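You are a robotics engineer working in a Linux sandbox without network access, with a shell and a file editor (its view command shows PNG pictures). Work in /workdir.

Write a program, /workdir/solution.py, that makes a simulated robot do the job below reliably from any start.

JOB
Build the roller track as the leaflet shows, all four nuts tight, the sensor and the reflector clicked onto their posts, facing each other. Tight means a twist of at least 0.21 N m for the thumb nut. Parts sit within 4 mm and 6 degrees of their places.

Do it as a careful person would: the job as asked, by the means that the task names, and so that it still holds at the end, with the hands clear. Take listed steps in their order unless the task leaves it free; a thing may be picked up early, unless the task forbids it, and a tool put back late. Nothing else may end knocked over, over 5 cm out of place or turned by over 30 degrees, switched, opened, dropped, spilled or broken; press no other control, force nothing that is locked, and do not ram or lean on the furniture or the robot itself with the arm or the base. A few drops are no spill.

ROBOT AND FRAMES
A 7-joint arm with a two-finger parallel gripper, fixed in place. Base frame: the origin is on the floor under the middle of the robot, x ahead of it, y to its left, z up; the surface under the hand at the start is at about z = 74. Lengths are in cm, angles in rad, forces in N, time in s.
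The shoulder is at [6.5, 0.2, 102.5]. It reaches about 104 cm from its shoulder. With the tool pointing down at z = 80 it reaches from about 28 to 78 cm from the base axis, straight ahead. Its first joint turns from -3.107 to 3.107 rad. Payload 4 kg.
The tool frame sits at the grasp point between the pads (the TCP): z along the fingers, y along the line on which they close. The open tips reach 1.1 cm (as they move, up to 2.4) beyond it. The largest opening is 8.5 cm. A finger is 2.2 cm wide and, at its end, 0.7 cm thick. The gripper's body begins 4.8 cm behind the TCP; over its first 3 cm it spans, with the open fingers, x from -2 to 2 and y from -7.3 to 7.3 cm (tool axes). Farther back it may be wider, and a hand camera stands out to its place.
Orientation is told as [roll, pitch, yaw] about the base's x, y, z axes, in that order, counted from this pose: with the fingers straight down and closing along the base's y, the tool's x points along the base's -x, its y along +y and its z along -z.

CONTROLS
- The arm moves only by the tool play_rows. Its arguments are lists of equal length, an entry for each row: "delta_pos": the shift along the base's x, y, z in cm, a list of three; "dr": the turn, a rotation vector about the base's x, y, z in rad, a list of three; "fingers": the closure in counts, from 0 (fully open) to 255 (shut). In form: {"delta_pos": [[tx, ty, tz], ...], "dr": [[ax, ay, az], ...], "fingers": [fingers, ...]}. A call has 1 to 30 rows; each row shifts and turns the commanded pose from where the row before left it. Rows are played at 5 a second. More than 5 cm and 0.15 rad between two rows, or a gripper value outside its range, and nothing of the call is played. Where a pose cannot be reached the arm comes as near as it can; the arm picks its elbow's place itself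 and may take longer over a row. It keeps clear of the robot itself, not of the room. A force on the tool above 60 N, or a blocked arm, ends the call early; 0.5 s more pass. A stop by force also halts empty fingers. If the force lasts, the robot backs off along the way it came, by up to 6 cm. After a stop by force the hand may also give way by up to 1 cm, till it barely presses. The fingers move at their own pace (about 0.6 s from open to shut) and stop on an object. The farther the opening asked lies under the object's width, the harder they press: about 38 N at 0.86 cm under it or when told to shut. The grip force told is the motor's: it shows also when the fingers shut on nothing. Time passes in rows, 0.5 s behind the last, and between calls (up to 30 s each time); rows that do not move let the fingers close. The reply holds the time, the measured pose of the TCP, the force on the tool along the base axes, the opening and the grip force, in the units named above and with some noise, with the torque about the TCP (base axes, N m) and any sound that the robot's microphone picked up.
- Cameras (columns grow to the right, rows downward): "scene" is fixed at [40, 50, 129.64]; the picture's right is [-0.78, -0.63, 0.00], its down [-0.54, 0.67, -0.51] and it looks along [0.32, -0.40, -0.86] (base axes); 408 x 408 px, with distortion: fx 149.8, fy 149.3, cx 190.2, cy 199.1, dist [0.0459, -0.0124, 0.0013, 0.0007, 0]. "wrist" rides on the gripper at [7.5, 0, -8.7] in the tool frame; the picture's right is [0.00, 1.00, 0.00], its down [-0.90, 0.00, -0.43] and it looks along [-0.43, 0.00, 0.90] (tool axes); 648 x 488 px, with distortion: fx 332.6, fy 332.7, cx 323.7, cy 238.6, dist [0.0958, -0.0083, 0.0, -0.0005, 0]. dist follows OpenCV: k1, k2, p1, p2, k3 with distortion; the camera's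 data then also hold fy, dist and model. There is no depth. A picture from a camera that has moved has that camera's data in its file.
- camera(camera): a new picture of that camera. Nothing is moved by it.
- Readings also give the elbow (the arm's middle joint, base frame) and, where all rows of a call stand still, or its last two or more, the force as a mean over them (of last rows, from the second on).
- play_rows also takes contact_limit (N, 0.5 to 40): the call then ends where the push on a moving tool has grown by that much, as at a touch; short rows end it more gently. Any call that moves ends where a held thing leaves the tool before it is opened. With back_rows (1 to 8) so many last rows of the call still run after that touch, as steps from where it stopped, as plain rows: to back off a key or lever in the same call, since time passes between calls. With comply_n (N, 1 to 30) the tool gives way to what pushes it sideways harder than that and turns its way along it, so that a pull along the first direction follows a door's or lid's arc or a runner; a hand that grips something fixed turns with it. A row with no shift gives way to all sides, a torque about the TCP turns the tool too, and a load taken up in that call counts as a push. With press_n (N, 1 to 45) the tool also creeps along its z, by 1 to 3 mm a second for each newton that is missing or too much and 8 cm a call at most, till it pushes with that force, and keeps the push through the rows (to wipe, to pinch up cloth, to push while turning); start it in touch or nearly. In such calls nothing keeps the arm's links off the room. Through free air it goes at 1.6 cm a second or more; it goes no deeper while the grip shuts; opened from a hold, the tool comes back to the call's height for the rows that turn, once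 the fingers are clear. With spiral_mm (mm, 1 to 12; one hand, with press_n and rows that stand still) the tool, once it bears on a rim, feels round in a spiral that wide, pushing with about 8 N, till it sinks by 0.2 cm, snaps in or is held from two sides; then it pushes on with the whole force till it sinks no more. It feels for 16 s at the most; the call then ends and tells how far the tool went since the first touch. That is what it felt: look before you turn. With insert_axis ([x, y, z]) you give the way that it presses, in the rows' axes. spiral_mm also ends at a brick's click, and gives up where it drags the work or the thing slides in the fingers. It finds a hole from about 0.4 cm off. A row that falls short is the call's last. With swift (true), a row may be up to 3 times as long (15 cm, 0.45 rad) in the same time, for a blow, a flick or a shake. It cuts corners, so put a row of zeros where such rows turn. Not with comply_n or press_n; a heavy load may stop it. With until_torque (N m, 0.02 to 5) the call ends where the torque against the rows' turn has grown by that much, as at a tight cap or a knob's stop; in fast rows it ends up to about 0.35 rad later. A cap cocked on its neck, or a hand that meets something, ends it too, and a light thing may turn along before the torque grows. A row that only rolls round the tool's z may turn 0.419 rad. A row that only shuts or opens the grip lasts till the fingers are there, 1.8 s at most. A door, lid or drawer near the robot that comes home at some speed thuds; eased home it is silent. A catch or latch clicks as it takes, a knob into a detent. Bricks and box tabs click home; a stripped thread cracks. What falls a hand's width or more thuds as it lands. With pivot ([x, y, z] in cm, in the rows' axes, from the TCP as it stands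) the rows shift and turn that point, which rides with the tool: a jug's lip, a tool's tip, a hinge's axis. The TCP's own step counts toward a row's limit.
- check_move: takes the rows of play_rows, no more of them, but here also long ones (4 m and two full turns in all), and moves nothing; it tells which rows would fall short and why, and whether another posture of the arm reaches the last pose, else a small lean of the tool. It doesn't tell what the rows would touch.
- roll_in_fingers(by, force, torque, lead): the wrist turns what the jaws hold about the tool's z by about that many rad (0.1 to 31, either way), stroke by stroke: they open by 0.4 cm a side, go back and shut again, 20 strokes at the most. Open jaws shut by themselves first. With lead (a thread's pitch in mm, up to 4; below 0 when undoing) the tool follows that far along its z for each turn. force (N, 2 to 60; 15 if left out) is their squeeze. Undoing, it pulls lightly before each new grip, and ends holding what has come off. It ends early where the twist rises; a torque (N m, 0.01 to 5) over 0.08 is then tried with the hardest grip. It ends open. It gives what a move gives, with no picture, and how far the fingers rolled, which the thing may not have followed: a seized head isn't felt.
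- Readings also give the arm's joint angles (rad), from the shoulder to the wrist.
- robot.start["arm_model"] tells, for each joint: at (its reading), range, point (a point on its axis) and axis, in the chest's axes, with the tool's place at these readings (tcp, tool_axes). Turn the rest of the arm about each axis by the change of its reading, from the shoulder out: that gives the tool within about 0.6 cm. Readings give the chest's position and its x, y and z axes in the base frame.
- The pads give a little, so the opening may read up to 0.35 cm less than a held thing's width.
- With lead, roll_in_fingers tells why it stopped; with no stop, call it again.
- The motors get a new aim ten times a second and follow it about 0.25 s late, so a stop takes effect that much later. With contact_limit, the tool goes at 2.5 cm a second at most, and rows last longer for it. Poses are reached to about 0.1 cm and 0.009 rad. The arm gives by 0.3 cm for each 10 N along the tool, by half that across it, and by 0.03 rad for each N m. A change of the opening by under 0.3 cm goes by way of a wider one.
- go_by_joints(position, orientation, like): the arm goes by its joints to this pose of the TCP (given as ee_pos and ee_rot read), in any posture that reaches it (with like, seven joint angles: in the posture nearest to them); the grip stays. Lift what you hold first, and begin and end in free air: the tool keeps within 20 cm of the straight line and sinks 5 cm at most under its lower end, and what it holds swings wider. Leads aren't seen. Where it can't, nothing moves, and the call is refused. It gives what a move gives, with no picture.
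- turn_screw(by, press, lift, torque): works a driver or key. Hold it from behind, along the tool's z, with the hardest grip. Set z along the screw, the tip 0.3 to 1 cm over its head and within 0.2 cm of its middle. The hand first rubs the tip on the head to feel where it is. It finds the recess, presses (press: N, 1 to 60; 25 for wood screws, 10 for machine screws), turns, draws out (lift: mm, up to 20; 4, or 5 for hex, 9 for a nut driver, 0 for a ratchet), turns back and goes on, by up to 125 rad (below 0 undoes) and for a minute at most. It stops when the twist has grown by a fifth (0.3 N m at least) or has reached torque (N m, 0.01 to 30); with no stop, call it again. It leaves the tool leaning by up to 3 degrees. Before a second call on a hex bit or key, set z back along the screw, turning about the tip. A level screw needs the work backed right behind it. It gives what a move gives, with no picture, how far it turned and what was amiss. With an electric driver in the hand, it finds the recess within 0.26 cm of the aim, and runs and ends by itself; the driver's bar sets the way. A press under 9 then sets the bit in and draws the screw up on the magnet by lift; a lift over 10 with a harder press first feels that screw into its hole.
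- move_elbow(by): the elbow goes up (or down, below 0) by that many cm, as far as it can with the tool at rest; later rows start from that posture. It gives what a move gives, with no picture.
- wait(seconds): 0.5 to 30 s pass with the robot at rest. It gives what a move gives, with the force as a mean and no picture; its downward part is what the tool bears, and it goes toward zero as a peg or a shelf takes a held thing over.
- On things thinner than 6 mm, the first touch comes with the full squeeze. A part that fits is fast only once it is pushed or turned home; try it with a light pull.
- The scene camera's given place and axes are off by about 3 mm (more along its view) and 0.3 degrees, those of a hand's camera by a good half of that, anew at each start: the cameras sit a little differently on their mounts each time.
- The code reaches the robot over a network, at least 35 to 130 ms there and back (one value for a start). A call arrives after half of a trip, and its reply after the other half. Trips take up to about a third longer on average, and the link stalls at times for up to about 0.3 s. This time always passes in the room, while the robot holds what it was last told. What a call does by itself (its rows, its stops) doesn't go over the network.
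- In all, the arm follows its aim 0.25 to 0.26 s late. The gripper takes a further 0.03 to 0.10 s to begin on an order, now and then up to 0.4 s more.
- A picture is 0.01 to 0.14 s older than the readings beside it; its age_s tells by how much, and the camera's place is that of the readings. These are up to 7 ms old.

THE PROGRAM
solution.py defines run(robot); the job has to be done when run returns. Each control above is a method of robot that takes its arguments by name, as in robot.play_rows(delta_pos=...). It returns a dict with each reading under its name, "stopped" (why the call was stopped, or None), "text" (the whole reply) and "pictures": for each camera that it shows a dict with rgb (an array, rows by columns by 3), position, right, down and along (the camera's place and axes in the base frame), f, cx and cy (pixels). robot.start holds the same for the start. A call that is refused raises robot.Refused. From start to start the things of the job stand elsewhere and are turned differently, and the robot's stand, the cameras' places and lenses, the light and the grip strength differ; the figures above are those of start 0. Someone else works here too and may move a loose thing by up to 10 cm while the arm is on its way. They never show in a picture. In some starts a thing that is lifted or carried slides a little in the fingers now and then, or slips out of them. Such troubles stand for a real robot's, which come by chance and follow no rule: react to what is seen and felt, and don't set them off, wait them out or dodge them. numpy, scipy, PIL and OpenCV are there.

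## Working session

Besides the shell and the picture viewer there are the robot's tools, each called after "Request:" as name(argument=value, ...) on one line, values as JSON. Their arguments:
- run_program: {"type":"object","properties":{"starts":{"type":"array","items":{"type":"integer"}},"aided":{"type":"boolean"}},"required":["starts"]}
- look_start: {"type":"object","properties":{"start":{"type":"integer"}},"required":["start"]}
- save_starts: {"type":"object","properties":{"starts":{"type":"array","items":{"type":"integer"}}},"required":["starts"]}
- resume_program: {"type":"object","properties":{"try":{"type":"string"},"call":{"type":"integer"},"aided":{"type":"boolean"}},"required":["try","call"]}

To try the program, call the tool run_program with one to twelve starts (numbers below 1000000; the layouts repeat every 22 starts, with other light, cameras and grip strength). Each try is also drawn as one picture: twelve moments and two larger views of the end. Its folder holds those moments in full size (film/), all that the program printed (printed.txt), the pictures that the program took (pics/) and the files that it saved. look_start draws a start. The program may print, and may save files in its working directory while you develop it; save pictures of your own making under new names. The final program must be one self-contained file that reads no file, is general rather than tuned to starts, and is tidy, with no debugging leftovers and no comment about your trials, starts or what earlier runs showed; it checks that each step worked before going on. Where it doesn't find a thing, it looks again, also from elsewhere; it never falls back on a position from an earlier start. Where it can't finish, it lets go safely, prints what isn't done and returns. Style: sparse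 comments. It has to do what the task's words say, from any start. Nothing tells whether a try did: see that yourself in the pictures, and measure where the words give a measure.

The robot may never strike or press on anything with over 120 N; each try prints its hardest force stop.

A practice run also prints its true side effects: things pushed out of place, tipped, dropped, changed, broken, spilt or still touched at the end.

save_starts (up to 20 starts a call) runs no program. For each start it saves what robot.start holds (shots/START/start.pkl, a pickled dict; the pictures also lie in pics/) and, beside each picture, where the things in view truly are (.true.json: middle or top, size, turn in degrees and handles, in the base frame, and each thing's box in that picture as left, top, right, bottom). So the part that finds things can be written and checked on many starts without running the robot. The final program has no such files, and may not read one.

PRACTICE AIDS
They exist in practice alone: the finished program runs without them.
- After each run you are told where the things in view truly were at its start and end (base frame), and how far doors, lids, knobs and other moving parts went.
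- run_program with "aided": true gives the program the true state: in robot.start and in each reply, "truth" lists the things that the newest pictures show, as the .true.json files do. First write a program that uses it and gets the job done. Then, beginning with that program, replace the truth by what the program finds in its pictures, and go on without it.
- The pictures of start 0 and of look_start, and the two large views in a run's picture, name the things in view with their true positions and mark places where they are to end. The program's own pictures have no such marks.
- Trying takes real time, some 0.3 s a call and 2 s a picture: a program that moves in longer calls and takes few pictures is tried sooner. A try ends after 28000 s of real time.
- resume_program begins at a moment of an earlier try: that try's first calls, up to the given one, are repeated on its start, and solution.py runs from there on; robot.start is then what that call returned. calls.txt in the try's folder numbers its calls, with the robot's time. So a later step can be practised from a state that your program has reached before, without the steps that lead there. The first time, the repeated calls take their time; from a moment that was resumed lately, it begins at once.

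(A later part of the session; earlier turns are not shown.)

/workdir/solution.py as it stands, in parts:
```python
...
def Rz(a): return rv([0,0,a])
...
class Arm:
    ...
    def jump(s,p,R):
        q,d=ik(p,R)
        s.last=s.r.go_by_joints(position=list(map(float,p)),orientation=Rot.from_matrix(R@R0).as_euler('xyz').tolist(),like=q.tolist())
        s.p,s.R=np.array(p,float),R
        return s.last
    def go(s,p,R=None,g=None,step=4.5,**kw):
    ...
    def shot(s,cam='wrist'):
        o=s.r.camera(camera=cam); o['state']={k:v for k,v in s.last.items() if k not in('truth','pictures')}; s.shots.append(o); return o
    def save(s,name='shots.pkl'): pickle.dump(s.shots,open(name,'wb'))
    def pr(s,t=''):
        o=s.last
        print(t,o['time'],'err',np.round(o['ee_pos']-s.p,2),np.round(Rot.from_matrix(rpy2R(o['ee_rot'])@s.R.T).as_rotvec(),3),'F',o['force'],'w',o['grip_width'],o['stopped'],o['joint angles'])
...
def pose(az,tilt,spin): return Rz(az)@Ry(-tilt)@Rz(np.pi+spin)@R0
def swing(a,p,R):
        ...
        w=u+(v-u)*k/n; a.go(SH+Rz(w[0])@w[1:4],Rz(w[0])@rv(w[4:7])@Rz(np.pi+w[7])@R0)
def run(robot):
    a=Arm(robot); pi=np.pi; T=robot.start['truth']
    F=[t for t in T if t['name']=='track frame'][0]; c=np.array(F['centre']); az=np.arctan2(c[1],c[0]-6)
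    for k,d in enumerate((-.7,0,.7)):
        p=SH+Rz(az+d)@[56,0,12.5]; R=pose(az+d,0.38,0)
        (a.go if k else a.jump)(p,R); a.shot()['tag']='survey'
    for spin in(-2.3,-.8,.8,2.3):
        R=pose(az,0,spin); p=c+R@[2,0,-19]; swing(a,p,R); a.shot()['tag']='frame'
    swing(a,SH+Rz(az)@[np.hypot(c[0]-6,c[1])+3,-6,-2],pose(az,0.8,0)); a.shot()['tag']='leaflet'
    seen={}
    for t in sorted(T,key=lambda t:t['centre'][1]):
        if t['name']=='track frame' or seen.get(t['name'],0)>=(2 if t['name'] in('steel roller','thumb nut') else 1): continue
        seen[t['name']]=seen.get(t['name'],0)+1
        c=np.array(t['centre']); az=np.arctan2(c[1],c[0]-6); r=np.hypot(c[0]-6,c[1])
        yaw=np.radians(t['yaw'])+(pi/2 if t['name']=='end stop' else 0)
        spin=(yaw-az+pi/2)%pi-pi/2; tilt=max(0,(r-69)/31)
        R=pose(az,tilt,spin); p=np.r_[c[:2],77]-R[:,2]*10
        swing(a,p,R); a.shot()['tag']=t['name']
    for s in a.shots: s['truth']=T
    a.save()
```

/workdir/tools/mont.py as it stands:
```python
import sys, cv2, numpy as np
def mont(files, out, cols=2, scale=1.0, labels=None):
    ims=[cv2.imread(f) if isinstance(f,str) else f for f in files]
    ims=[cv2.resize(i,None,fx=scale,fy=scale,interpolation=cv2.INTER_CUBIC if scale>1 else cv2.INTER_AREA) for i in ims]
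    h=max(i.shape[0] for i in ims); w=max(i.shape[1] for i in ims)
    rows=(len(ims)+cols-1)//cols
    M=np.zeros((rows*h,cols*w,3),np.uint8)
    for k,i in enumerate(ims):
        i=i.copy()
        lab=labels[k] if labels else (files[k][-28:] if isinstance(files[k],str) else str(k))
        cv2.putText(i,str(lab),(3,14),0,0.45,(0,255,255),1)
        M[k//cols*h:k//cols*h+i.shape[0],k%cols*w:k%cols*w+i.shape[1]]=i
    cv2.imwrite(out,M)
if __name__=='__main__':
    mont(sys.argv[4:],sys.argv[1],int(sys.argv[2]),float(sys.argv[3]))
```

View /workdir/start0/pics/000_wrist.png

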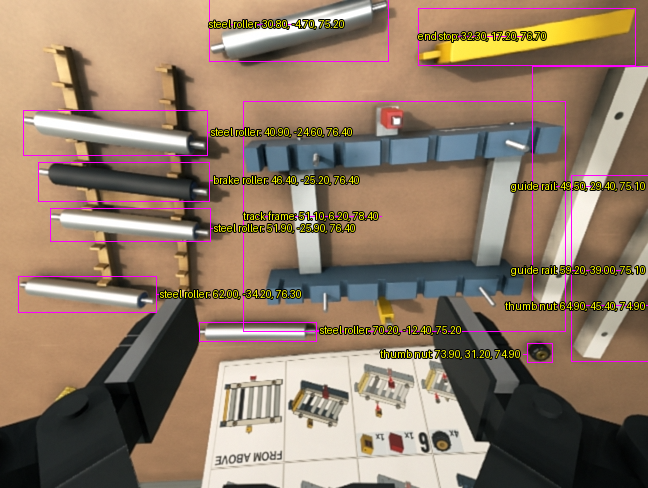

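View /workdir/start0/pics/000_scene.png

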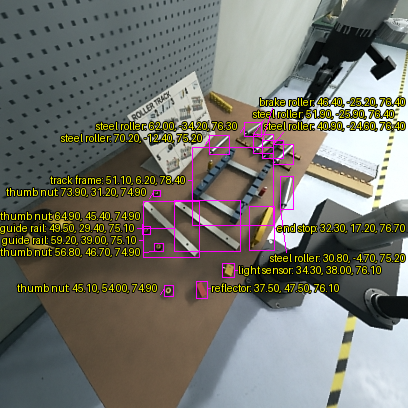

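```bash
cd /workdir && cat tools/layout.py; python3 -c "
import pickle,json
s=pickle.load(open('shots/0/start.pkl','rb'))
print(s.keys())
import glob
for f in glob.glob('shots/0/**/*.true.json',recursive=True):
    print(f)
    for t in json.load(open(f)) if isinstance(json.load(open(f)),list) else json.load(open(f))['things']: print(t)
"; ls view
```

```text
import json,pickle,numpy as np,cv2,sys
sys.path.insert(0,'tools')
from mont import mont
ims=[]
for s in range(22):
    d=pickle.load(open(f'shots/{s}/start.pkl','rb'))
    t=json.load(open(f'shots/{s}/pics/000_scene.true.json'))['things']
    t2=json.load(open(f'shots/{s}/pics/000_wrist.true.json'))['things']
    if len(t2)>len(t): t=t2
    im=np.full((330,420,3),255,np.uint8)
    P=lambda x,y:(int(210-y*2.4),int(280-x*2.6*2.4/2.6))
    for r in (28,78,90): cv2.circle(im,P(0,0),int(r*2.4),(200,200,200))
    for x in t:
        c=np.array(x['centre'][:2]);a=np.radians(x['yaw']);u=np.array([np.cos(a),np.sin(a)]);v=np.array([-u[1],u[0]])
        pts=[P(*(c+i*u*x['size'][0]/2+j*v*x['size'][1]/2)) for i,j in((1,1),(1,-1),(-1,-1),(-1,1))]
        col={'track frame':(200,100,0),'brake roller':(0,0,0),'steel roller':(150,150,150),'guide rail':(0,160,0),'end stop':(0,200,220),'thumb nut':(100,0,100),'light sensor':(0,150,255),'reflector':(0,0,255)}.get(x['name'],(255,0,255))
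        cv2.polylines(im,[np.array(pts)],True,col,1+(x['tilt']>0))
        if x['name']=='track frame': cv2.line(im,P(*c),P(*(c+u*16)),col)
    cv2.drawMarker(im,P(*d['ee_pos'][:2]),(0,0,0))
    cv2.putText(im,f'{s} n={len(t)}',(5,320),0,0.6,(0,0,0))
    ims.append(im)
    print(s,len(t),[ (x['name'],x['size'],x['tilt'],x['centre'][2]) for x in t if x['tilt']>0], [ (x['centre'],x['yaw'],x['size']) for x in t if x['name']=='track frame'], 'maxr',round(max(np.hypot(*x['centre'][:2]) for x in t)),'minr',round(min(np.hypot(*x['centre'][:2]) for x in t)))
mont(ims[:12],'view/a.png',4,1,labels=['']*22)
mont(ims[12:],'view/b.png',4,1,labels=['']*22)
dict_keys(['stopped', 'text', 'time', 'ee_pos', 'ee_rot', 'force', 'moment', 'grip_width', 'finger_force', 'joint angles', 'elbow', 'chest position', 'chest axes', 'pictures', 'arm_model'])
shots/0/pics/000_wrist.true.json
{'name': 'track frame', 'centre': [51.1, 6.2, 78.4], 'size': [32.8, 26.6, 8.9], 'yaw': -87.0, 'tilt': 0, 'foot_top_z': [74.0, 82.9], 'box': [243, 101, 565, 331]}
{'name': 'steel roller', 'centre': [30.8, -4.7, 75.2], 'size': [18.2, 2.5, 2.5], 'yaw': -78.0, 'tilt': 0, 'foot_top_z': [74.0, 76.5], 'box': [209, -8, 388, 61]}
{'name': 'steel roller', 'centre': [40.9, -24.6, 76.4], 'size': [18.2, 2.5, 2.5], 'yaw': -97.0, 'tilt': 0, 'foot_top_z': [75.2, 77.7], 'box': [23, 110, 207, 155]}
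{'name': 'steel roller', 'centre': [51.9, -25.9, 76.4], 'size': [18.2, 2.5, 2.5], 'yaw': -97.0, 'tilt': 0, 'foot_top_z': [75.2, 77.7], 'box': [50, 208, 210, 241]}
{'name': 'steel roller', 'centre': [62.0, -34.2, 76.3], 'size': [18.2, 2.5, 2.5], 'yaw': 85.0, 'tilt': 8, 'foot_top_z': [73.8, 78.8], 'box': [18, 276, 156, 312]}
{'name': 'brake roller', 'centre': [46.4, -25.2, 76.4], 'size': [18.2, 2.5, 2.5], 'yaw': -97.0, 'tilt': 0, 'foot_top_z': [75.2, 77.7], 'box': [38, 162, 209, 201]}
{'name': 'steel roller', 'centre': [70.2, -12.4, 75.2], 'size': [18.2, 2.5, 2.5], 'yaw': -91.0, 'tilt': 0, 'foot_top_z': [74.0, 76.5], 'box': [199, 322, 316, 341]}
{'name': 'guide rail', 'centre': [49.5, 29.4, 75.1], 'size': [29.0, 2.4, 2.2], 'yaw': 0.0, 'tilt': 0, 'foot_top_z': [74.0, 76.2], 'box': [532, 66, 652, 305]}
{'name': 'guide rail', 'centre': [59.2, 39.0, 75.1], 'size': [29.0, 2.4, 2.2], 'yaw': -5.0, 'tilt': 0, 'foot_top_z': [74.0, 76.2], 'box': [571, 175, 670, 361]}
{'name': 'end stop', 'centre': [32.3, 17.2, 76.7], 'size': [1.8, 18.4, 5.5], 'yaw': 6.0, 'tilt': 0, 'foot_top_z': [74.0, 79.5], 'box': [418, 8, 635, 65]}
{'name': 'thumb nut', 'centre': [56.8, 46.7, 74.9], 'size': [2.8, 2.8, 1.8], 'yaw': 158.0, 'tilt': 0, 'foot_top_z': [74.0, 75.7]}
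{'name': 'thumb nut', 'centre': [45.1, 54.0, 74.9], 'size': [2.8, 2.8, 1.8], 'yaw': -35.0, 'tilt': 0, 'foot_top_z': [74.0, 75.7]}
{'name': 'thumb nut', 'centre': [64.9, 45.4, 74.9], 'size': [2.8, 2.8, 1.8], 'yaw': -116.0, 'tilt': 0, 'foot_top_z': [74.0, 75.7], 'box': [651, 295, 668, 316]}
{'name': 'thumb nut', 'centre': [73.9, 31.2, 74.9], 'size': [2.8, 2.8, 1.8], 'yaw': 51.0, 'tilt': 0, 'foot_top_z': [74.0, 75.7], 'box': [527, 343, 552, 362]}
{'name': 'light sensor', 'centre': [34.3, 38.0, 76.1], 'size': [3.0, 2.9, 4.2], 'yaw': -78.0, 'tilt': 0, 'foot_top_z': [74.0, 78.2]}
{'name': 'reflector', 'centre': [37.5, 47.5, 76.1], 'size': [3.6, 1.8, 4.2], 'yaw': 155.0, 'tilt': 0, 'foot_top_z': [74.0, 78.2]}
shots/0/pics/000_scene.true.json
{'name': 'track frame', 'centre': [51.1, 6.2, 78.4], 'size': [32.8, 26.6, 8.9], 'yaw': -87.0, 'tilt': 0, 'foot_top_z': [74.0, 82.9], 'box': [192, 147, 273, 225]}
{'name': 'steel roller', 'centre': [30.8, -4.7, 75.2], 'size': [18.2, 2.5, 2.5], 'yaw': -78.0, 'tilt': 0, 'foot_top_z': [74.0, 76.5], 'box': [280, 176, 293, 209]}
{'name': 'steel roller', 'centre': [40.9, -24.6, 76.4], 'size': [18.2, 2.5, 2.5], 'yaw': -97.0, 'tilt': 0, 'foot_top_z': [75.2, 77.7], 'box': [273, 144, 293, 164]}
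{'name': 'steel roller', 'centre': [51.9, -25.9, 76.4], 'size': [18.2, 2.5, 2.5], 'yaw': -97.0, 'tilt': 0, 'foot_top_z': [75.2, 77.7], 'box': [253, 134, 273, 153]}
{'name': 'steel roller', 'centre': [62.0, -34.2, 76.3], 'size': [18.2, 2.5, 2.5], 'yaw': 85.0, 'tilt': 8, 'foot_top_z': [73.8, 78.8], 'box': [244, 122, 261, 136]}
{'name': 'brake roller', 'centre': [46.4, -25.2, 76.4], 'size': [18.2, 2.5, 2.5], 'yaw': -97.0, 'tilt': 0, 'foot_top_z': [75.2, 77.7], 'box': [262, 140, 283, 158]}
{'name': 'steel roller', 'centre': [70.2, -12.4, 75.2], 'size': [18.2, 2.5, 2.5], 'yaw': -91.0, 'tilt': 0, 'foot_top_z': [74.0, 76.5], 'box': [209, 135, 229, 154]}
{'name': 'guide rail', 'centre': [49.5, 29.4, 75.1], 'size': [29.0, 2.4, 2.2], 'yaw': 0.0, 'tilt': 0, 'foot_top_z': [74.0, 76.2], 'box': [174, 200, 240, 251]}
{'name': 'guide rail', 'centre': [59.2, 39.0, 75.1], 'size': [29.0, 2.4, 2.2], 'yaw': -5.0, 'tilt': 0, 'foot_top_z': [74.0, 76.2], 'box': [143, 201, 199, 257]}
{'name': 'end stop', 'centre': [32.3, 17.2, 76.7], 'size': [1.8, 18.4, 5.5], 'yaw': 6.0, 'tilt': 0, 'foot_top_z': [74.0, 79.5], 'box': [249, 206, 274, 250]}
{'name': 'thumb nut', 'centre': [56.8, 46.7, 74.9], 'size': [2.8, 2.8, 1.8], 'yaw': 158.0, 'tilt': 0, 'foot_top_z': [74.0, 75.7], 'box': [154, 243, 163, 251]}
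{'name': 'thumb nut', 'centre': [45.1, 54.0, 74.9], 'size': [2.8, 2.8, 1.8], 'yaw': -35.0, 'tilt': 0, 'foot_top_z': [74.0, 75.7], 'box': [164, 285, 173, 296]}
{'name': 'thumb nut', 'centre': [64.9, 45.4, 74.9], 'size': [2.8, 2.8, 1.8], 'yaw': -116.0, 'tilt': 0, 'foot_top_z': [74.0, 75.7], 'box': [142, 226, 150, 234]}
{'name': 'thumb nut', 'centre': [73.9, 31.2, 74.9], 'size': [2.8, 2.8, 1.8], 'yaw': 51.0, 'tilt': 0, 'foot_top_z': [74.0, 75.7], 'box': [153, 190, 160, 196]}
{'name': 'light sensor', 'centre': [34.3, 38.0, 76.1], 'size': [3.0, 2.9, 4.2], 'yaw': -78.0, 'tilt': 0, 'foot_top_z': [74.0, 78.2], 'box': [222, 263, 234, 277]}
{'name': 'reflector', 'centre': [37.5, 47.5, 76.1], 'size': [3.6, 1.8, 4.2], 'yaw': 155.0, 'tilt': 0, 'foot_top_z': [74.0, 78.2], 'box': [196, 281, 207, 298]}
a.png
b.png
c.png
```

```bash
cd /workdir && python3 tools/layout.py >/dev/null; python3 - <<'E'
import sys; sys.path.insert(0,'tools')
from mont import mont
mont(['view/a.png','view/b.png'],'view/layouts.png',1,1,labels=['',''])
E
```

```text
(no output)
```

View /workdir/view/layouts.png

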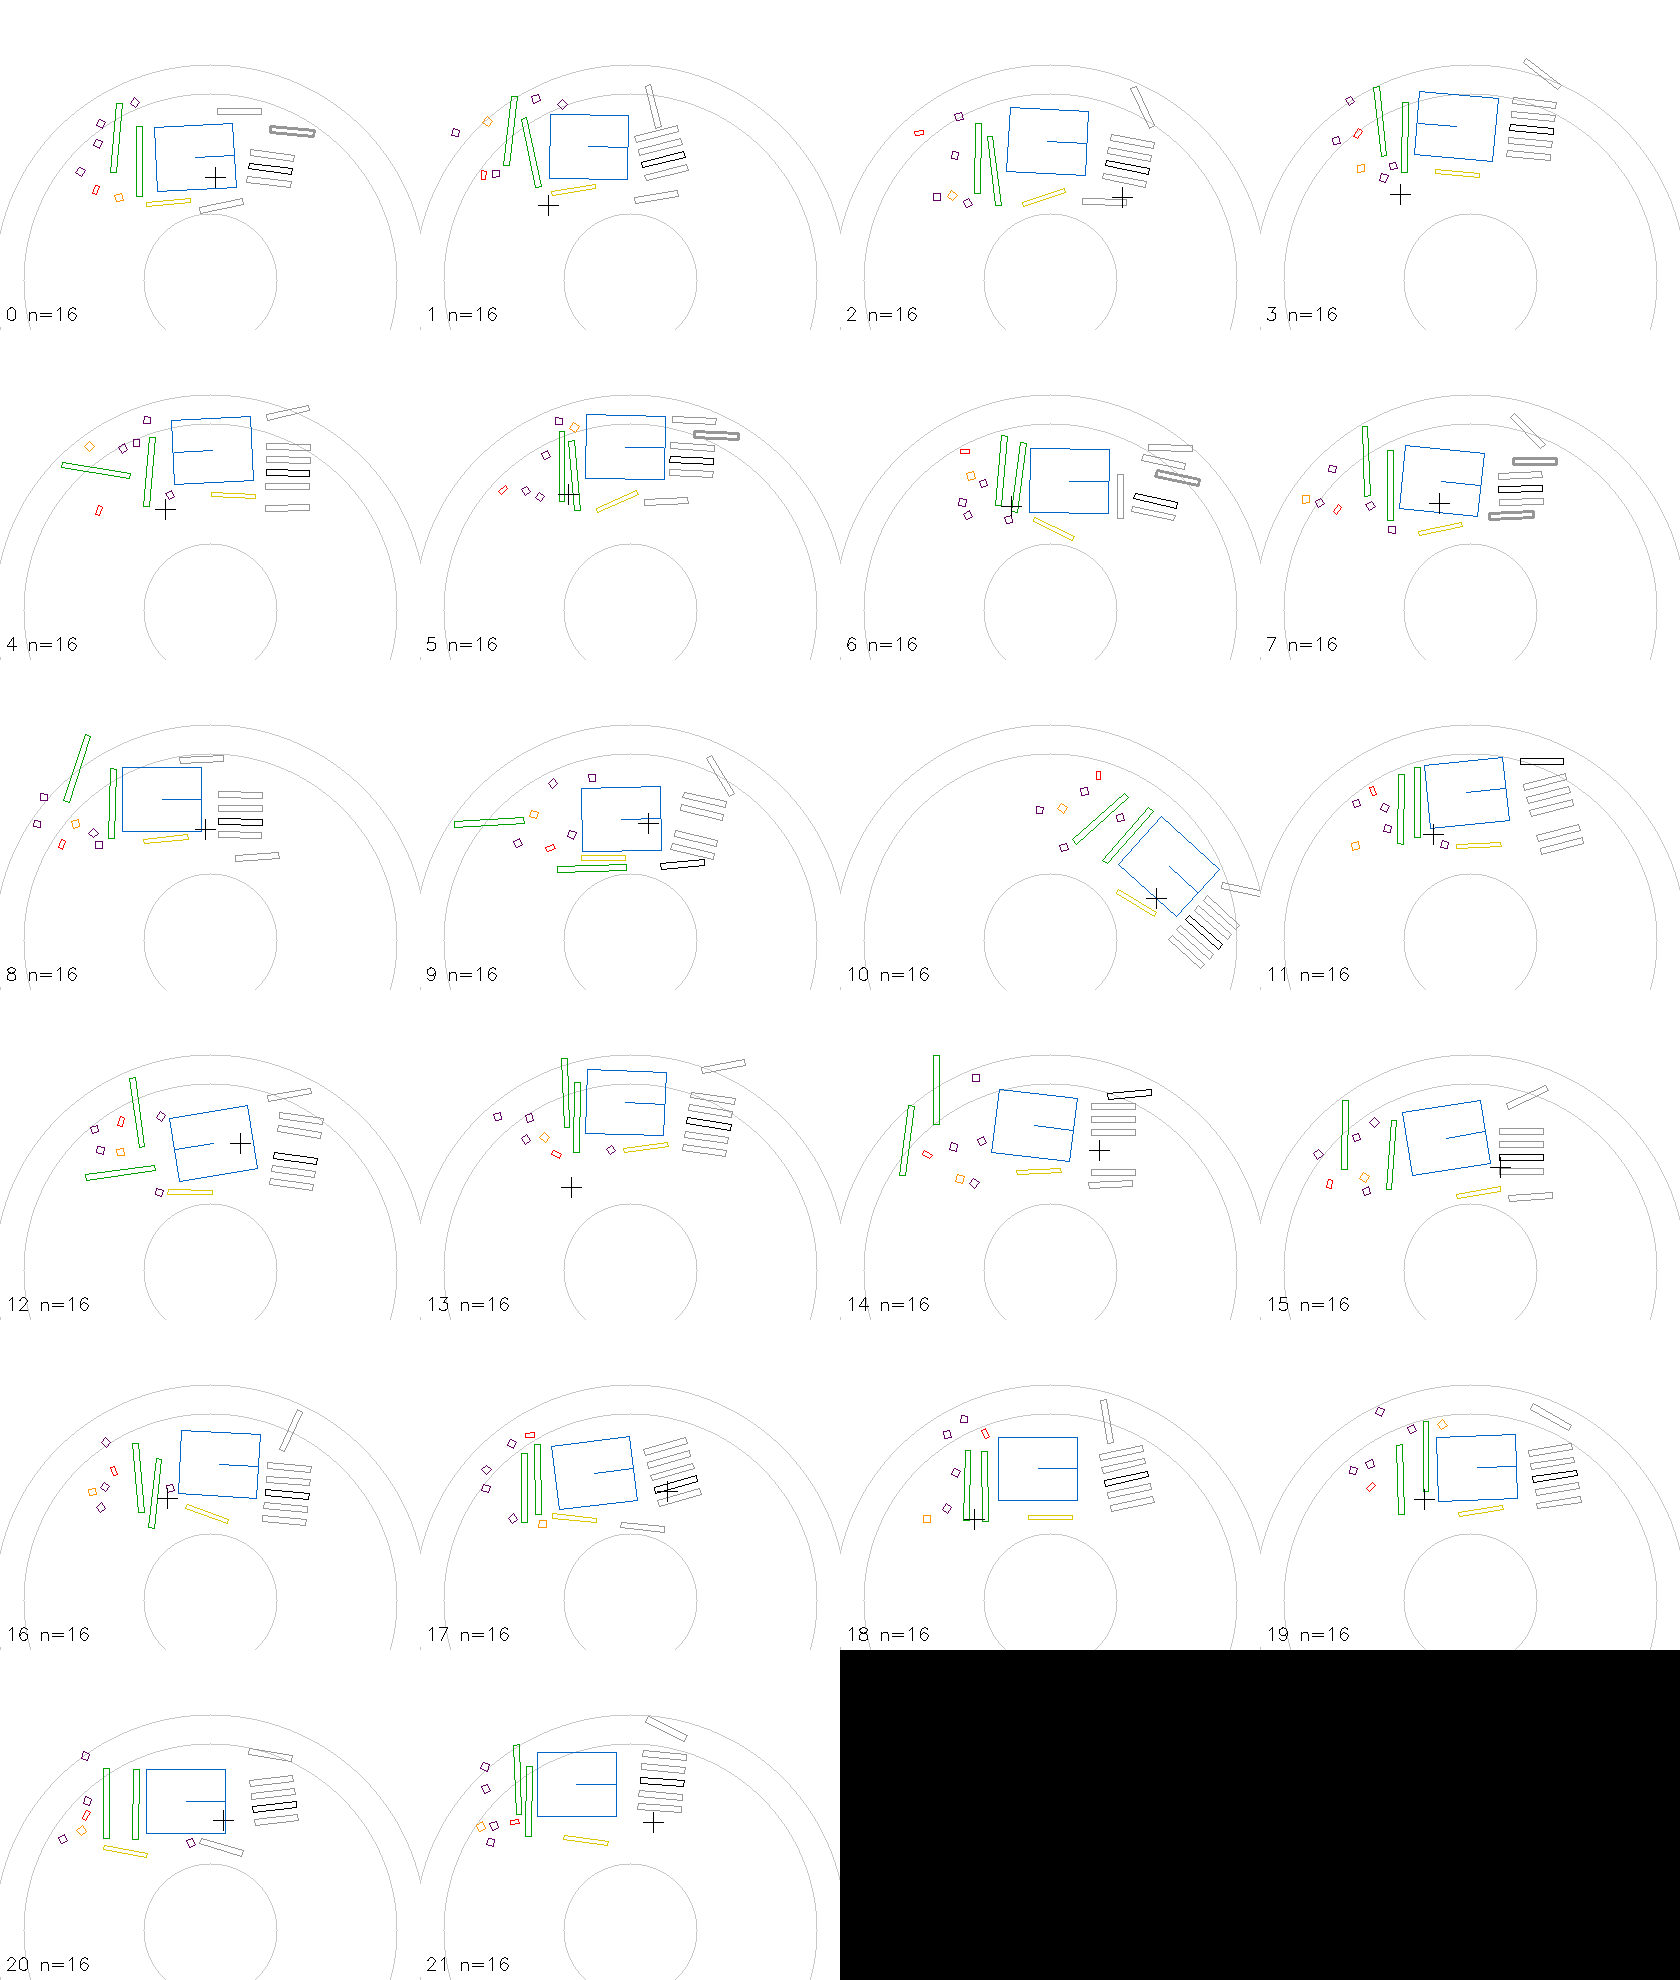

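```bash
cd /workdir && cp solution.py tools/probe_collect.py && python3 - <<'E'
s=open('solution.py').read()
s=s[:s.index('def run(robot):')]
s+='''
pi=np.pi
def cnt(w): return int(round(np.clip((8.5-w)*30,0,255)))
def vert(p,yaw):
    az=np.arctan2(p[1],p[0]-6); return pose(az,0,(yaw-az+pi/2)%pi-pi/2)
O=np.array([51.03,7.6,74.]); FY=-1.517
def F(*p): return O+Rz(FY)@np.array(p,float)
def fine(a,p,R):
    for k in range(3):
        e=np.array(p)-a.last['ee_pos']
        if np.linalg.norm(e[:2])<0.06: break
        a.go(a.p+e*[.8,.8,0])
def pick(a,c,yaw,w,zt,tag):
    R=vert(c,yaw); p=np.r_[c[:2],zt+2.4]
    a.g=cnt(w); swing(a,np.r_[p[:2],92],R); a.go(p+[0,0,4]); fine(a,p,R); a.shot()['tag']='pre '+tag
    a.go(a.p-[0,0,4],contact_limit=8); a.pr('down')
    a.go(a.p,g=255); a.pr('grip'); a.shot()['tag']='grip '+tag
    a.go(np.r_[a.p[:2],92]); a.pr('up'); a.shot()['tag']='held '+tag
def place(a,p,yaw,w,tag,lim=8,above=3):
    R=vert(p,yaw); swing(a,np.r_[p[:2],92],R); a.go(p+[0,0,above]); fine(a,p,R); a.shot()['tag']='over '+tag
    a.go(a.p-[0,0,above+.5],contact_limit=lim,step=.4); a.pr('place'); print(' dz',np.round(a.last['ee_pos']-p,2),a.last['text'][:0],a.last['moment'])
    a.shot()['tag']='in '+tag
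    if w:
        a.go(a.p,g=cnt(w)); a.pr('open'); a.go(np.r_[a.p[:2],92]); a.shot()['tag']='after '+tag
def run(robot):
    a=Arm(robot); T=robot.start['truth']
    get=lambda n:[t for t in T if t['name']==n]
    a.jump(np.array([45,0,100.]),pose(0,0,0))
    rol=get('steel roller'); rol.insert(4,get('brake roller')[0])
    for k,t in enumerate(rol):
        c=np.array(t['centre']); pick(a,c,np.radians(t['yaw']),4.0,c[2]-1.0,'roller')
        place(a,F(-12.5+5*k,0,4.75+1.4),FY+pi/2,3.3,'roller')
    t=get('end stop')[0]; c=np.array(t['centre']); pick(a,c,np.radians(t['yaw'])+pi/2,3.5,74+3.0,'stop')
    place(a,F(15.8,0,2.95+3+2.4),FY+pi/2,2.8,'stop',above=3.5)
    for k,t in enumerate(get('guide rail')):
        c=np.array(t['centre']); pick(a,c,np.radians(t['yaw']),4.0,74.5,'rail')
        place(a,F(0,9-18*k,5.3+.5+2.4),FY,3.0,'rail',above=5)
    a.save()
'''
open('solution.py','w').write(s)
E
```

```text
(no output)
```

Request:
run_program(starts=[0], aided=true)

```text
start 0: the program ran to its end; ended at 219 s after 204 calls; force stops 0; side effects: none; picture: runs/008_start0/film.png
truly, at the start (base frame, cm): track frame middle [51.1, 6.2, 78.4], turned -87.0 degrees; steel roller middle [30.8, -4.7, 75.2], turned -78.0 degrees; steel roller middle [40.9, -24.6, 76.4], turned -97.0 degrees; steel roller middle [51.9, -25.9, 76.4], turned -97.0 degrees; steel roller middle [62.0, -34.2, 76.3], turned 85.0 degrees; brake roller middle [46.4, -25.2, 76.4], turned -97.0 degrees; steel roller middle [70.2, -12.4, 75.2], turned -91.0 degrees; guide rail middle [49.5, 29.4, 75.1], turned 0.0 degrees; guide rail middle [59.2, 39.0, 75.1], turned -5.0 degrees; end stop middle [32.3, 17.2, 76.7], turned 6.0 degrees; thumb nut middle [56.8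, 46.7, 74.9], turned 158.0 degrees; thumb nut middle [45.1, 54.0, 74.9], turned -35.0 degrees; thumb nut middle [64.9, 45.4, 74.9], turned -116.0 degrees; thumb nut middle [73.9, 31.2, 74.9], turned 51.0 degrees; light sensor middle [34.3, 38.0, 76.1], turned -78.0 degrees; reflector middle [37.5, 47.5, 76.1], turned 155.0 degrees
truly, at the end (base frame, cm): track frame middle [51.1, 6.2, 78.4], turned -87.0 degrees; steel roller middle [30.5, -4.6, 75.3], turned -79.0 degrees; steel roller middle [51.1, 15.1, 79.7], turned 3.0 degrees; steel roller middle [51.0, 10.2, 78.8], turned 3.0 degrees; steel roller middle [51.2, 5.1, 78.8], turned -177.0 degrees; brake roller middle [51.5, 0.1, 78.8], turned 3.0 degrees; steel roller middle [51.5, -4.8, 79.7], turned 3.0 degrees; guide rail middle [60.1, 8.1, 81.6], turned 93.0 degrees; guide rail middle [42.0, 7.1, 81.4], turned 93.0 degrees; end stop middle [51.9, -8.1, 79.7], turned -87.0 degrees; thumb nut middle [56.8, 46.7, 74.9], turned 158.0 degrees; thumb nut middle [45.1, 54.0, 74.9], turned -35.0 degrees; thumb nut middle [64.9, 45.4, 74.9], turned -116.0 degrees; thumb nut middle [73.9, 31.2, 74.9], turned 51.0 degrees; light sensor middle [34.3, 38.0, 76.1], turned -78.0 degrees; reflector middle [37.5, 47.5, 76.1], turned 155.0 degrees
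1.0] w 3.47 None [0.321, 0.527, -0.339, 2.274, 0.431, 0.394, 0.656]
grip 159.7 err [-0.43  0.07 -0.21] [ 0.007  0.001 -0.003] F [0.2, -1.1, -0.2] w 1.8 None [0.319, 0.527, -0.339, 2.272, 0.429, 0.396, 0.658]
up 161.0 err [-0.02  0.02 -0.03] [ 0.007  0.001 -0.003] F [1.1, 0.5, -1.4] w 1.8 None [0.086, 0.241, -0.574, 2.089, 0.164, 0.853, 0.916]
place 169.1 err [0. 0. 0.] [0. 0. 0.] F [-1.1, -0.3, 1.2] w 1.8 stopped in row 6: the force on the tool changed by as much as was asked; the commanded pose now lies on the row's line, as far along as the tool got [-0.209, 0.6, -0.04, 1.733, 0.031, 0.801, 0.209]
 dz [ 0.1  -0.21  2.24]  [0.03, -0.12, -0.01]
open 170.2 err [-0.12  0.01  0.  ] [0. 0. 0.] F [-0.2, 0.3, -0.2] w 2.84 None [-0.209, 0.599, -0.04, 1.737, 0.031, 0.798, 0.211]
down 179.2 err [0.14 0.07 0.46] [ 0.002  0.002 -0.004] F [-0.1, -0.3, 0.2] w 4.02 None [0.562, 0.826, -0.052, 1.555, 0.052, 0.761, -0.637]
grip 180.2 err [0.14 0.07 0.47] [ 0.002 -0.    -0.004] F [0.3, 0.0, -1.0] w 2.38 None [0.562, 0.826, -0.051, 1.557, 0.052, 0.761, -0.637]
up 181.7 err [ 0.17 -0.19  0.24] [ 0.002  0.002 -0.004] F [-0.4, -0.1, -2.6] w 2.38 None [0.552, 0.614, -0.061, 1.408, 0.037, 1.121, -0.62]
place 190.6 err [0. 0. 0.] [0. 0. 0.] F [-0.4, 0.0, 0.8] w 2.38 stopped in row 10: the force on the tool changed by as much as was asked; the commanded pose now lies on the row's line, as far along as the tool got [-0.086, 0.805, -0.415, 1.401, 0.346, 1.011, 1.222]
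 dz [ 0.17 -0.05  2.12]  [0.12, 0.02, 0.02]
open 191.8 err [ 0.07 -0.08 -0.06] [-0.006 -0.005  0.001] F [-0.1, 0.2, 0.0] w 3.02 None [-0.082, 0.803, -0.41, 1.407, 0.353, 1.004, 1.216]
down 203.7 err [-0.05  0.16  0.02] [0.001 0.007 0.001] F [-0.4, -0.4, 0.4] w 4.04 None [0.625, 1.117, -0.016, 0.883, 0.01, 1.147, -0.724]
grip 204.9 err [-0.06  0.15  0.04] [ 0.     0.005 -0.   ] F [0.1, 0.2, 0.3] w 2.4 None [0.625, 1.115, -0.016, 0.885, 0.012, 1.145, -0.724]
up 206.4 err [0.02 0.12 0.13] [-0.001  0.009 -0.   ] F [-0.7, -0.7, -1.8] w 2.4 None [0.627, 0.988, -0.012, 0.663, 0.005, 1.497, -0.721]
place 216.8 err [0. 0. 0.] [0. 0. 0.] F [0.7, 0.5, -0.4] w 2.4 stopped in row 6: the force on the tool changed by as much as was asked; the commanded pose now lies on the row's line, as far along as the tool got [-0.119, 0.452, -0.415, 2.026, 0.281, 0.717, 1.148]
 dz [ 0.15 -0.11  3.64]  [-0.05, -0.02, 0.01]
open 218.3 err [0.   0.02 0.  ] [0. 0. 0.] F [-0.1, -0.1, 0.2] w 3.05 None [-0.119, 0.452, -0.415, 2.026, 0.279, 0.717, 1.148]
```

```bash
cd /workdir && cut -c1-130 runs/008_start0/printed.txt | head -60
```

```text
down 17.2 err [-0.02  0.01 -0.31] [ 0.  0. -0.] F [0.2, 0.2, 0.3] w 4.04 None [-0.157, 0.543, 0.052, 2.482, -0.222, 0.12, -0.939]
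grip 18.4 err [-0.02  0.02 -0.19] [-0.002 -0.    -0.   ] F [0.5, 0.2, 3.0] w 2.45 None [-0.155, 0.539, 0.054, 2.482, -0.222, 0.122
up 19.9 err [-0.32 -0.   -0.03] [-0.001 -0.004 -0.002] F [0.3, -0.2, 0.3] w 0.0 None [0.054, 0.045, 0.265, 2.283, -0.016, 0.81, -1
place 28.7 err [-0.07 -0.03 -0.14] [ 0.     0.    -0.001] F [0.1, -0.2, 0.5] w 0.0 None [0.351, 0.728, -0.11, 1.695, 0.112, 0.724,
 dz [-0.07 -0.11 -0.64]  [-0.01, -0.01, 0.01]
open 30.0 err [-0.07 -0.02 -0.11] [ 0.    -0.002 -0.001] F [-0.2, -0.5, -0.6] w 3.28 None [0.351, 0.728, -0.11, 1.695, 0.112, 0.72
down 39.9 err [-0.14  0.36 -0.1 ] [-0.001  0.004 -0.004] F [0.2, 0.0, 0.1] w 4.02 None [-0.398, 0.682, 0.305, 1.929, -0.344, 0.583
grip 40.9 err [-0.1   0.31 -0.05] [-0.002  0.004 -0.004] F [0.0, -0.7, 0.0] w 2.44 None [-0.398, 0.681, 0.305, 1.927, -0.344, 0.58
up 42.4 err [ 0.19  0.38 -0.21] [-0.001  0.005 -0.002] F [-0.7, 0.6, -2.1] w 2.44 None [-0.325, 0.433, 0.391, 1.775, -0.188, 0.976
place 52.1 err [0. 0. 0.] [0. 0. 0.] F [-0.4, 0.8, -1.4] w 2.46 stopped in row 7: the force on the tool changed by as much as was 
 dz [0.24 0.02 1.28]  [0.04, 0.03, -0.07]
open 53.2 err [ 0.11 -0.08  0.01] [0.001 0.013 0.   ] F [-0.3, 0.5, -0.9] w 3.26 None [0.253, 0.675, -0.101, 1.721, 0.091, 0.752, 
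down 63.0 err [-0.04 -0.14  0.17] [ 0.012 -0.002  0.   ] F [-0.4, 0.4, -0.4] w 3.97 None [-0.34, 0.831, 0.318, 1.553, -0.337, 0.81
grip 64.0 err [-0.03 -0.14  0.18] [ 0.012 -0.002  0.   ] F [0.2, -0.2, -0.7] w 2.44 None [-0.34, 0.829, 0.318, 1.553, -0.337, 0.81
up 65.5 err [-0.07 -0.02 -0.15] [ 0.012 -0.001  0.001] F [-0.4, 0.0, -1.9] w 2.44 None [-0.302, 0.637, 0.384, 1.415, -0.258, 1.143
place 74.1 err [0. 0. 0.] [0. 0. 0.] F [-1.0, -0.4, 0.4] w 2.44 stopped in row 9: the force on the tool changed by as much as was 
 dz [0.31 0.12 0.21]  [0.04, -0.05, 0.04]
open 75.2 err [-0.13  0.03 -0.01] [0. 0. 0.] F [-0.1, -0.5, 0.2] w 3.28 None [0.154, 0.679, -0.096, 1.766, 0.082, 0.709, -0.237]
down 85.8 err [-0.25  0.2  -0.33] [0.    0.005 0.003] F [0.3, -0.3, -1.0] w 3.97 None [-0.429, 1.096, 0.312, 0.939, -0.3, 1.148, -
grip 87.0 err [-0.32  0.22 -0.23] [0.    0.005 0.003] F [-0.2, -0.6, 0.5] w 2.44 None [-0.429, 1.094, 0.312, 0.941, -0.3, 1.15, -0
up 88.6 err [-0.2   0.13 -0.15] [0.001 0.007 0.001] F [-0.2, -0.2, -1.0] w 2.44 None [-0.443, 0.967, 0.333, 0.738, -0.271, 1.473, 
place 99.3 err [0. 0. 0.] [0. 0. 0.] F [-0.3, 2.1, -1.3] w 2.44 stopped in row 9: the force on the tool changed by as much as was 
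 dz [0.02 0.01 0.05]  [0.04, 0.0, -0.03]
open 100.4 err [ 0.07 -0.12  0.12] [0.007 0.006 0.   ] F [-0.6, -1.0, 0.0] w 3.28 None [0.058, 0.661, -0.072, 1.803, 0.068, 0.675,
down 110.2 err [ 0.07 -0.22  0.05] [ 0.007 -0.001  0.003] F [-0.6, 0.2, 0.3] w 3.98 None [-0.356, 0.754, 0.325, 1.747, -0.354, 0.7
grip 111.2 err [ 0.09 -0.27  0.07] [ 0.007 -0.001  0.003] F [0.9, -0.6, 0.6] w 2.46 None [-0.356, 0.754, 0.325, 1.747, -0.354, 0.7
up 112.7 err [-0.01 -0.24  0.2 ] [0.007 0.    0.005] F [0.9, -0.4, -2.4] w 2.46 None [-0.293, 0.529, 0.419, 1.604, -0.243, 1.065, 
place 123.0 err [0. 0. 0.] [0. 0. 0.] F [-1.1, -0.1, 1.2] w 2.46 stopped in row 9: the force on the tool changed by as much as was
 dz [0.12 0.02 0.1 ]  [-0.03, -0.2, 0.03]
open 124.6 err [-0.07  0.1  -0.01] [0. 0. 0.] F [0.5, -0.3, 0.3] w 3.26 None [-0.035, 0.665, -0.049, 1.798, 0.04, 0.686, 0.023]
down 135.6 err [-0.11  0.    0.11] [ 0.002  0.005 -0.003] F [-0.4, -0.3, 0.3] w 4.01 None [-0.072, 1.107, 0.319, 0.941, -0.314, 1.
grip 136.6 err [-0.1  0.   0.1] [ 0.002  0.005 -0.003] F [0.5, -0.4, 0.0] w 2.46 None [-0.072, 1.107, 0.319, 0.941, -0.314, 1.14, 
up 138.1 err [-0.17 -0.28 -0.14] [ 0.002  0.009 -0.003] F [0.8, -0.5, -3.2] w 2.46 None [-0.089, 0.967, 0.342, 0.74, -0.281, 1.477
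place 147.5 err [0. 0. 0.] [0. 0. 0.] F [-0.8, -1.5, 1.1] w 2.46 stopped in row 8: the force on the tool changed by as much as was
 dz [-0.07  0.05  1.  ]  [0.02, -0.08, 0.01]
open 148.6 err [-0.12 -0.01 -0.03] [ 0.006 -0.007 -0.002] F [0.4, -0.3, -0.3] w 3.28 None [-0.134, 0.649, -0.037, 1.787, 0.031, 0.
down 158.5 err [-0.5   0.04 -0.24] [ 0.007  0.001 -0.003] F [0.0, 0.3, 1.0] w 3.47 None [0.321, 0.527, -0.339, 2.274, 0.431, 0.394
grip 159.7 err [-0.43  0.07 -0.21] [ 0.007  0.001 -0.003] F [0.2, -1.1, -0.2] w 1.8 None [0.319, 0.527, -0.339, 2.272, 0.429, 0.39
up 161.0 err [-0.02  0.02 -0.03] [ 0.007  0.001 -0.003] F [1.1, 0.5, -1.4] w 1.8 None [0.086, 0.241, -0.574, 2.089, 0.164, 0.853, 
place 169.1 err [0. 0. 0.] [0. 0. 0.] F [-1.1, -0.3, 1.2] w 1.8 stopped in row 6: the force on the tool changed by as much as was 
 dz [ 0.1  -0.21  2.24]  [0.03, -0.12, -0.01]
open 170.2 err [-0.12  0.01  0.  ] [0. 0. 0.] F [-0.2, 0.3, -0.2] w 2.84 None [-0.209, 0.599, -0.04, 1.737, 0.031, 0.798, 0.211]
down 179.2 err [0.14 0.07 0.46] [ 0.002  0.002 -0.004] F [-0.1, -0.3, 0.2] w 4.02 None [0.562, 0.826, -0.052, 1.555, 0.052, 0.761,
grip 180.2 err [0.14 0.07 0.47] [ 0.002 -0.    -0.004] F [0.3, 0.0, -1.0] w 2.38 None [0.562, 0.826, -0.051, 1.557, 0.052, 0.761, 
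up 181.7 err [ 0.17 -0.19  0.24] [ 0.002  0.002 -0.004] F [-0.4, -0.1, -2.6] w 2.38 None [0.552, 0.614, -0.061, 1.408, 0.037, 1.12
place 190.6 err [0. 0. 0.] [0. 0. 0.] F [-0.4, 0.0, 0.8] w 2.38 stopped in row 10: the force on the tool changed by as much as was
 dz [ 0.17 -0.05  2.12]  [0.12, 0.02, 0.02]
open 191.8 err [ 0.07 -0.08 -0.06] [-0.006 -0.005  0.001] F [-0.1, 0.2, 0.0] w 3.02 None [-0.082, 0.803, -0.41, 1.407, 0.353, 1.00
down 203.7 err [-0.05  0.16  0.02] [0.001 0.007 0.001] F [-0.4, -0.4, 0.4] w 4.04 None [0.625, 1.117, -0.016, 0.883, 0.01, 1.147, 
grip 204.9 err [-0.06  0.15  0.04] [ 0.     0.005 -0.   ] F [0.1, 0.2, 0.3] w 2.4 None [0.625, 1.115, -0.016, 0.885, 0.012, 1.145,
up 206.4 err [0.02 0.12 0.13] [-0.001  0.009 -0.   ] F [-0.7, -0.7, -1.8] w 2.4 None [0.627, 0.988, -0.012, 0.663, 0.005, 1.497, -
place 216.8 err [0. 0. 0.] [0. 0. 0.] F [0.7, 0.5, -0.4] w 2.4 stopped in row 6: the force on the tool changed by as much as was a
 dz [ 0.15 -0.11  3.64]  [-0.05, -0.02, 0.01]
open 218.3 err [0.   0.02 0.  ] [0. 0. 0.] F [-0.1, -0.1, 0.2] w 3.05 None [-0.119, 0.452, -0.415, 2.026, 0.279, 0.717, 1.148]
```

View /workdir/runs/008_start0/film.png

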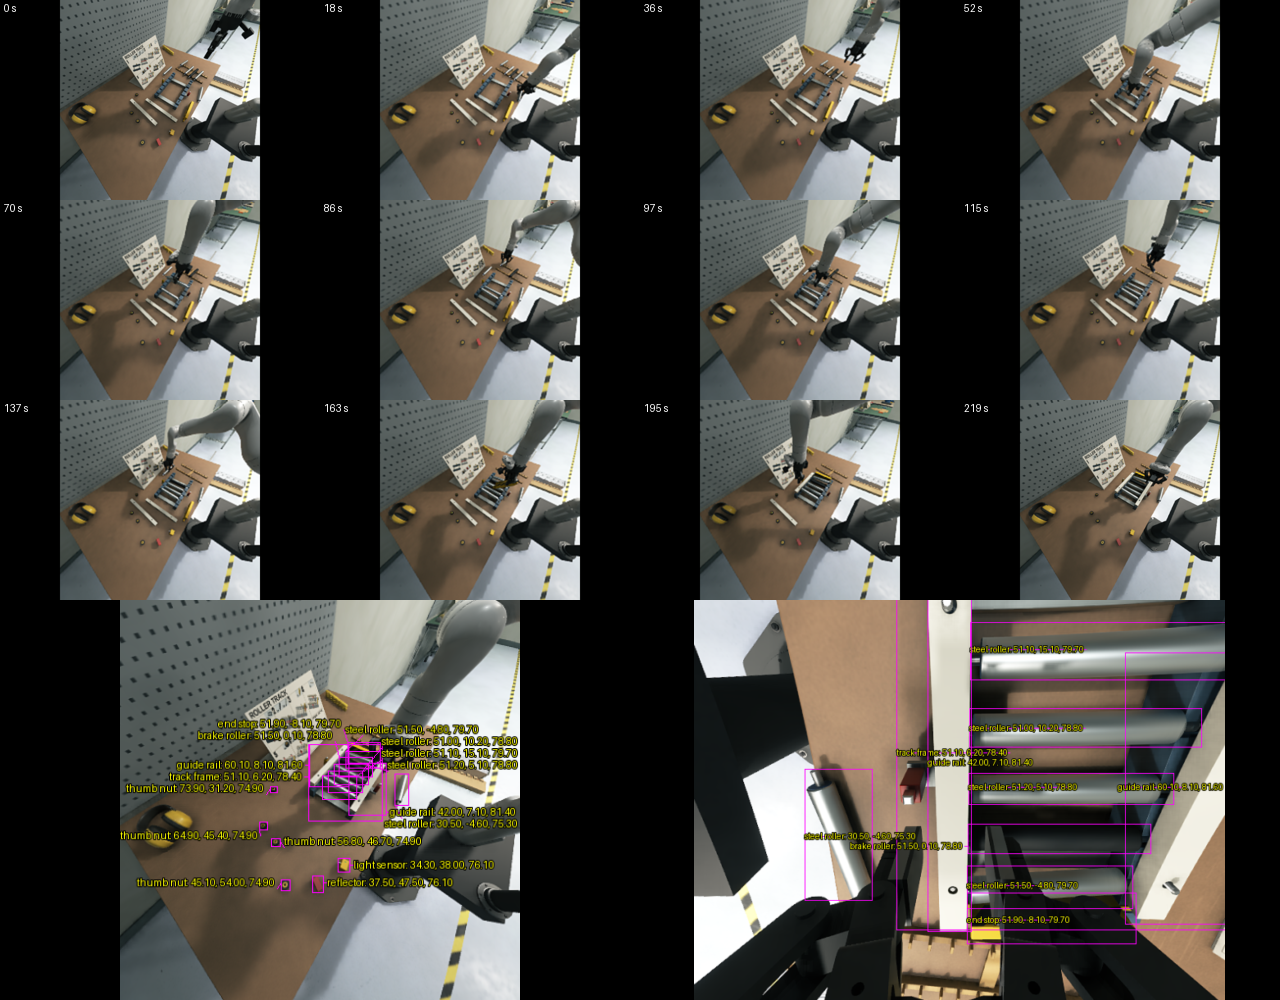

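```bash
cd /workdir && cat > tools/show.py <<'E'
import sys,pickle,cv2
sys.path.insert(0,'tools')
from mont import mont
S=pickle.load(open(f'runs/{sys.argv[1]}/shots.pkl','rb'))
idx=eval(sys.argv[2]); cols=int(sys.argv[3]); sc=float(sys.argv[4])
crop=eval(sys.argv[5]) if len(sys.argv)>5 else (0,488,0,648)
mont([list(S[i]['pictures'].values())[0]['rgb'][crop[0]:crop[1],crop[2]:crop[3],::-1].copy() for i in idx],'view/a.png',cols,sc,labels=[f"{i} {S[i].get('tag')}" for i in idx])
print(len(S))
E
python3 tools/show.py 008_start0 "[0,1,2,6,7,8,9,10,11]" 3 0.8
```

```text
54
```

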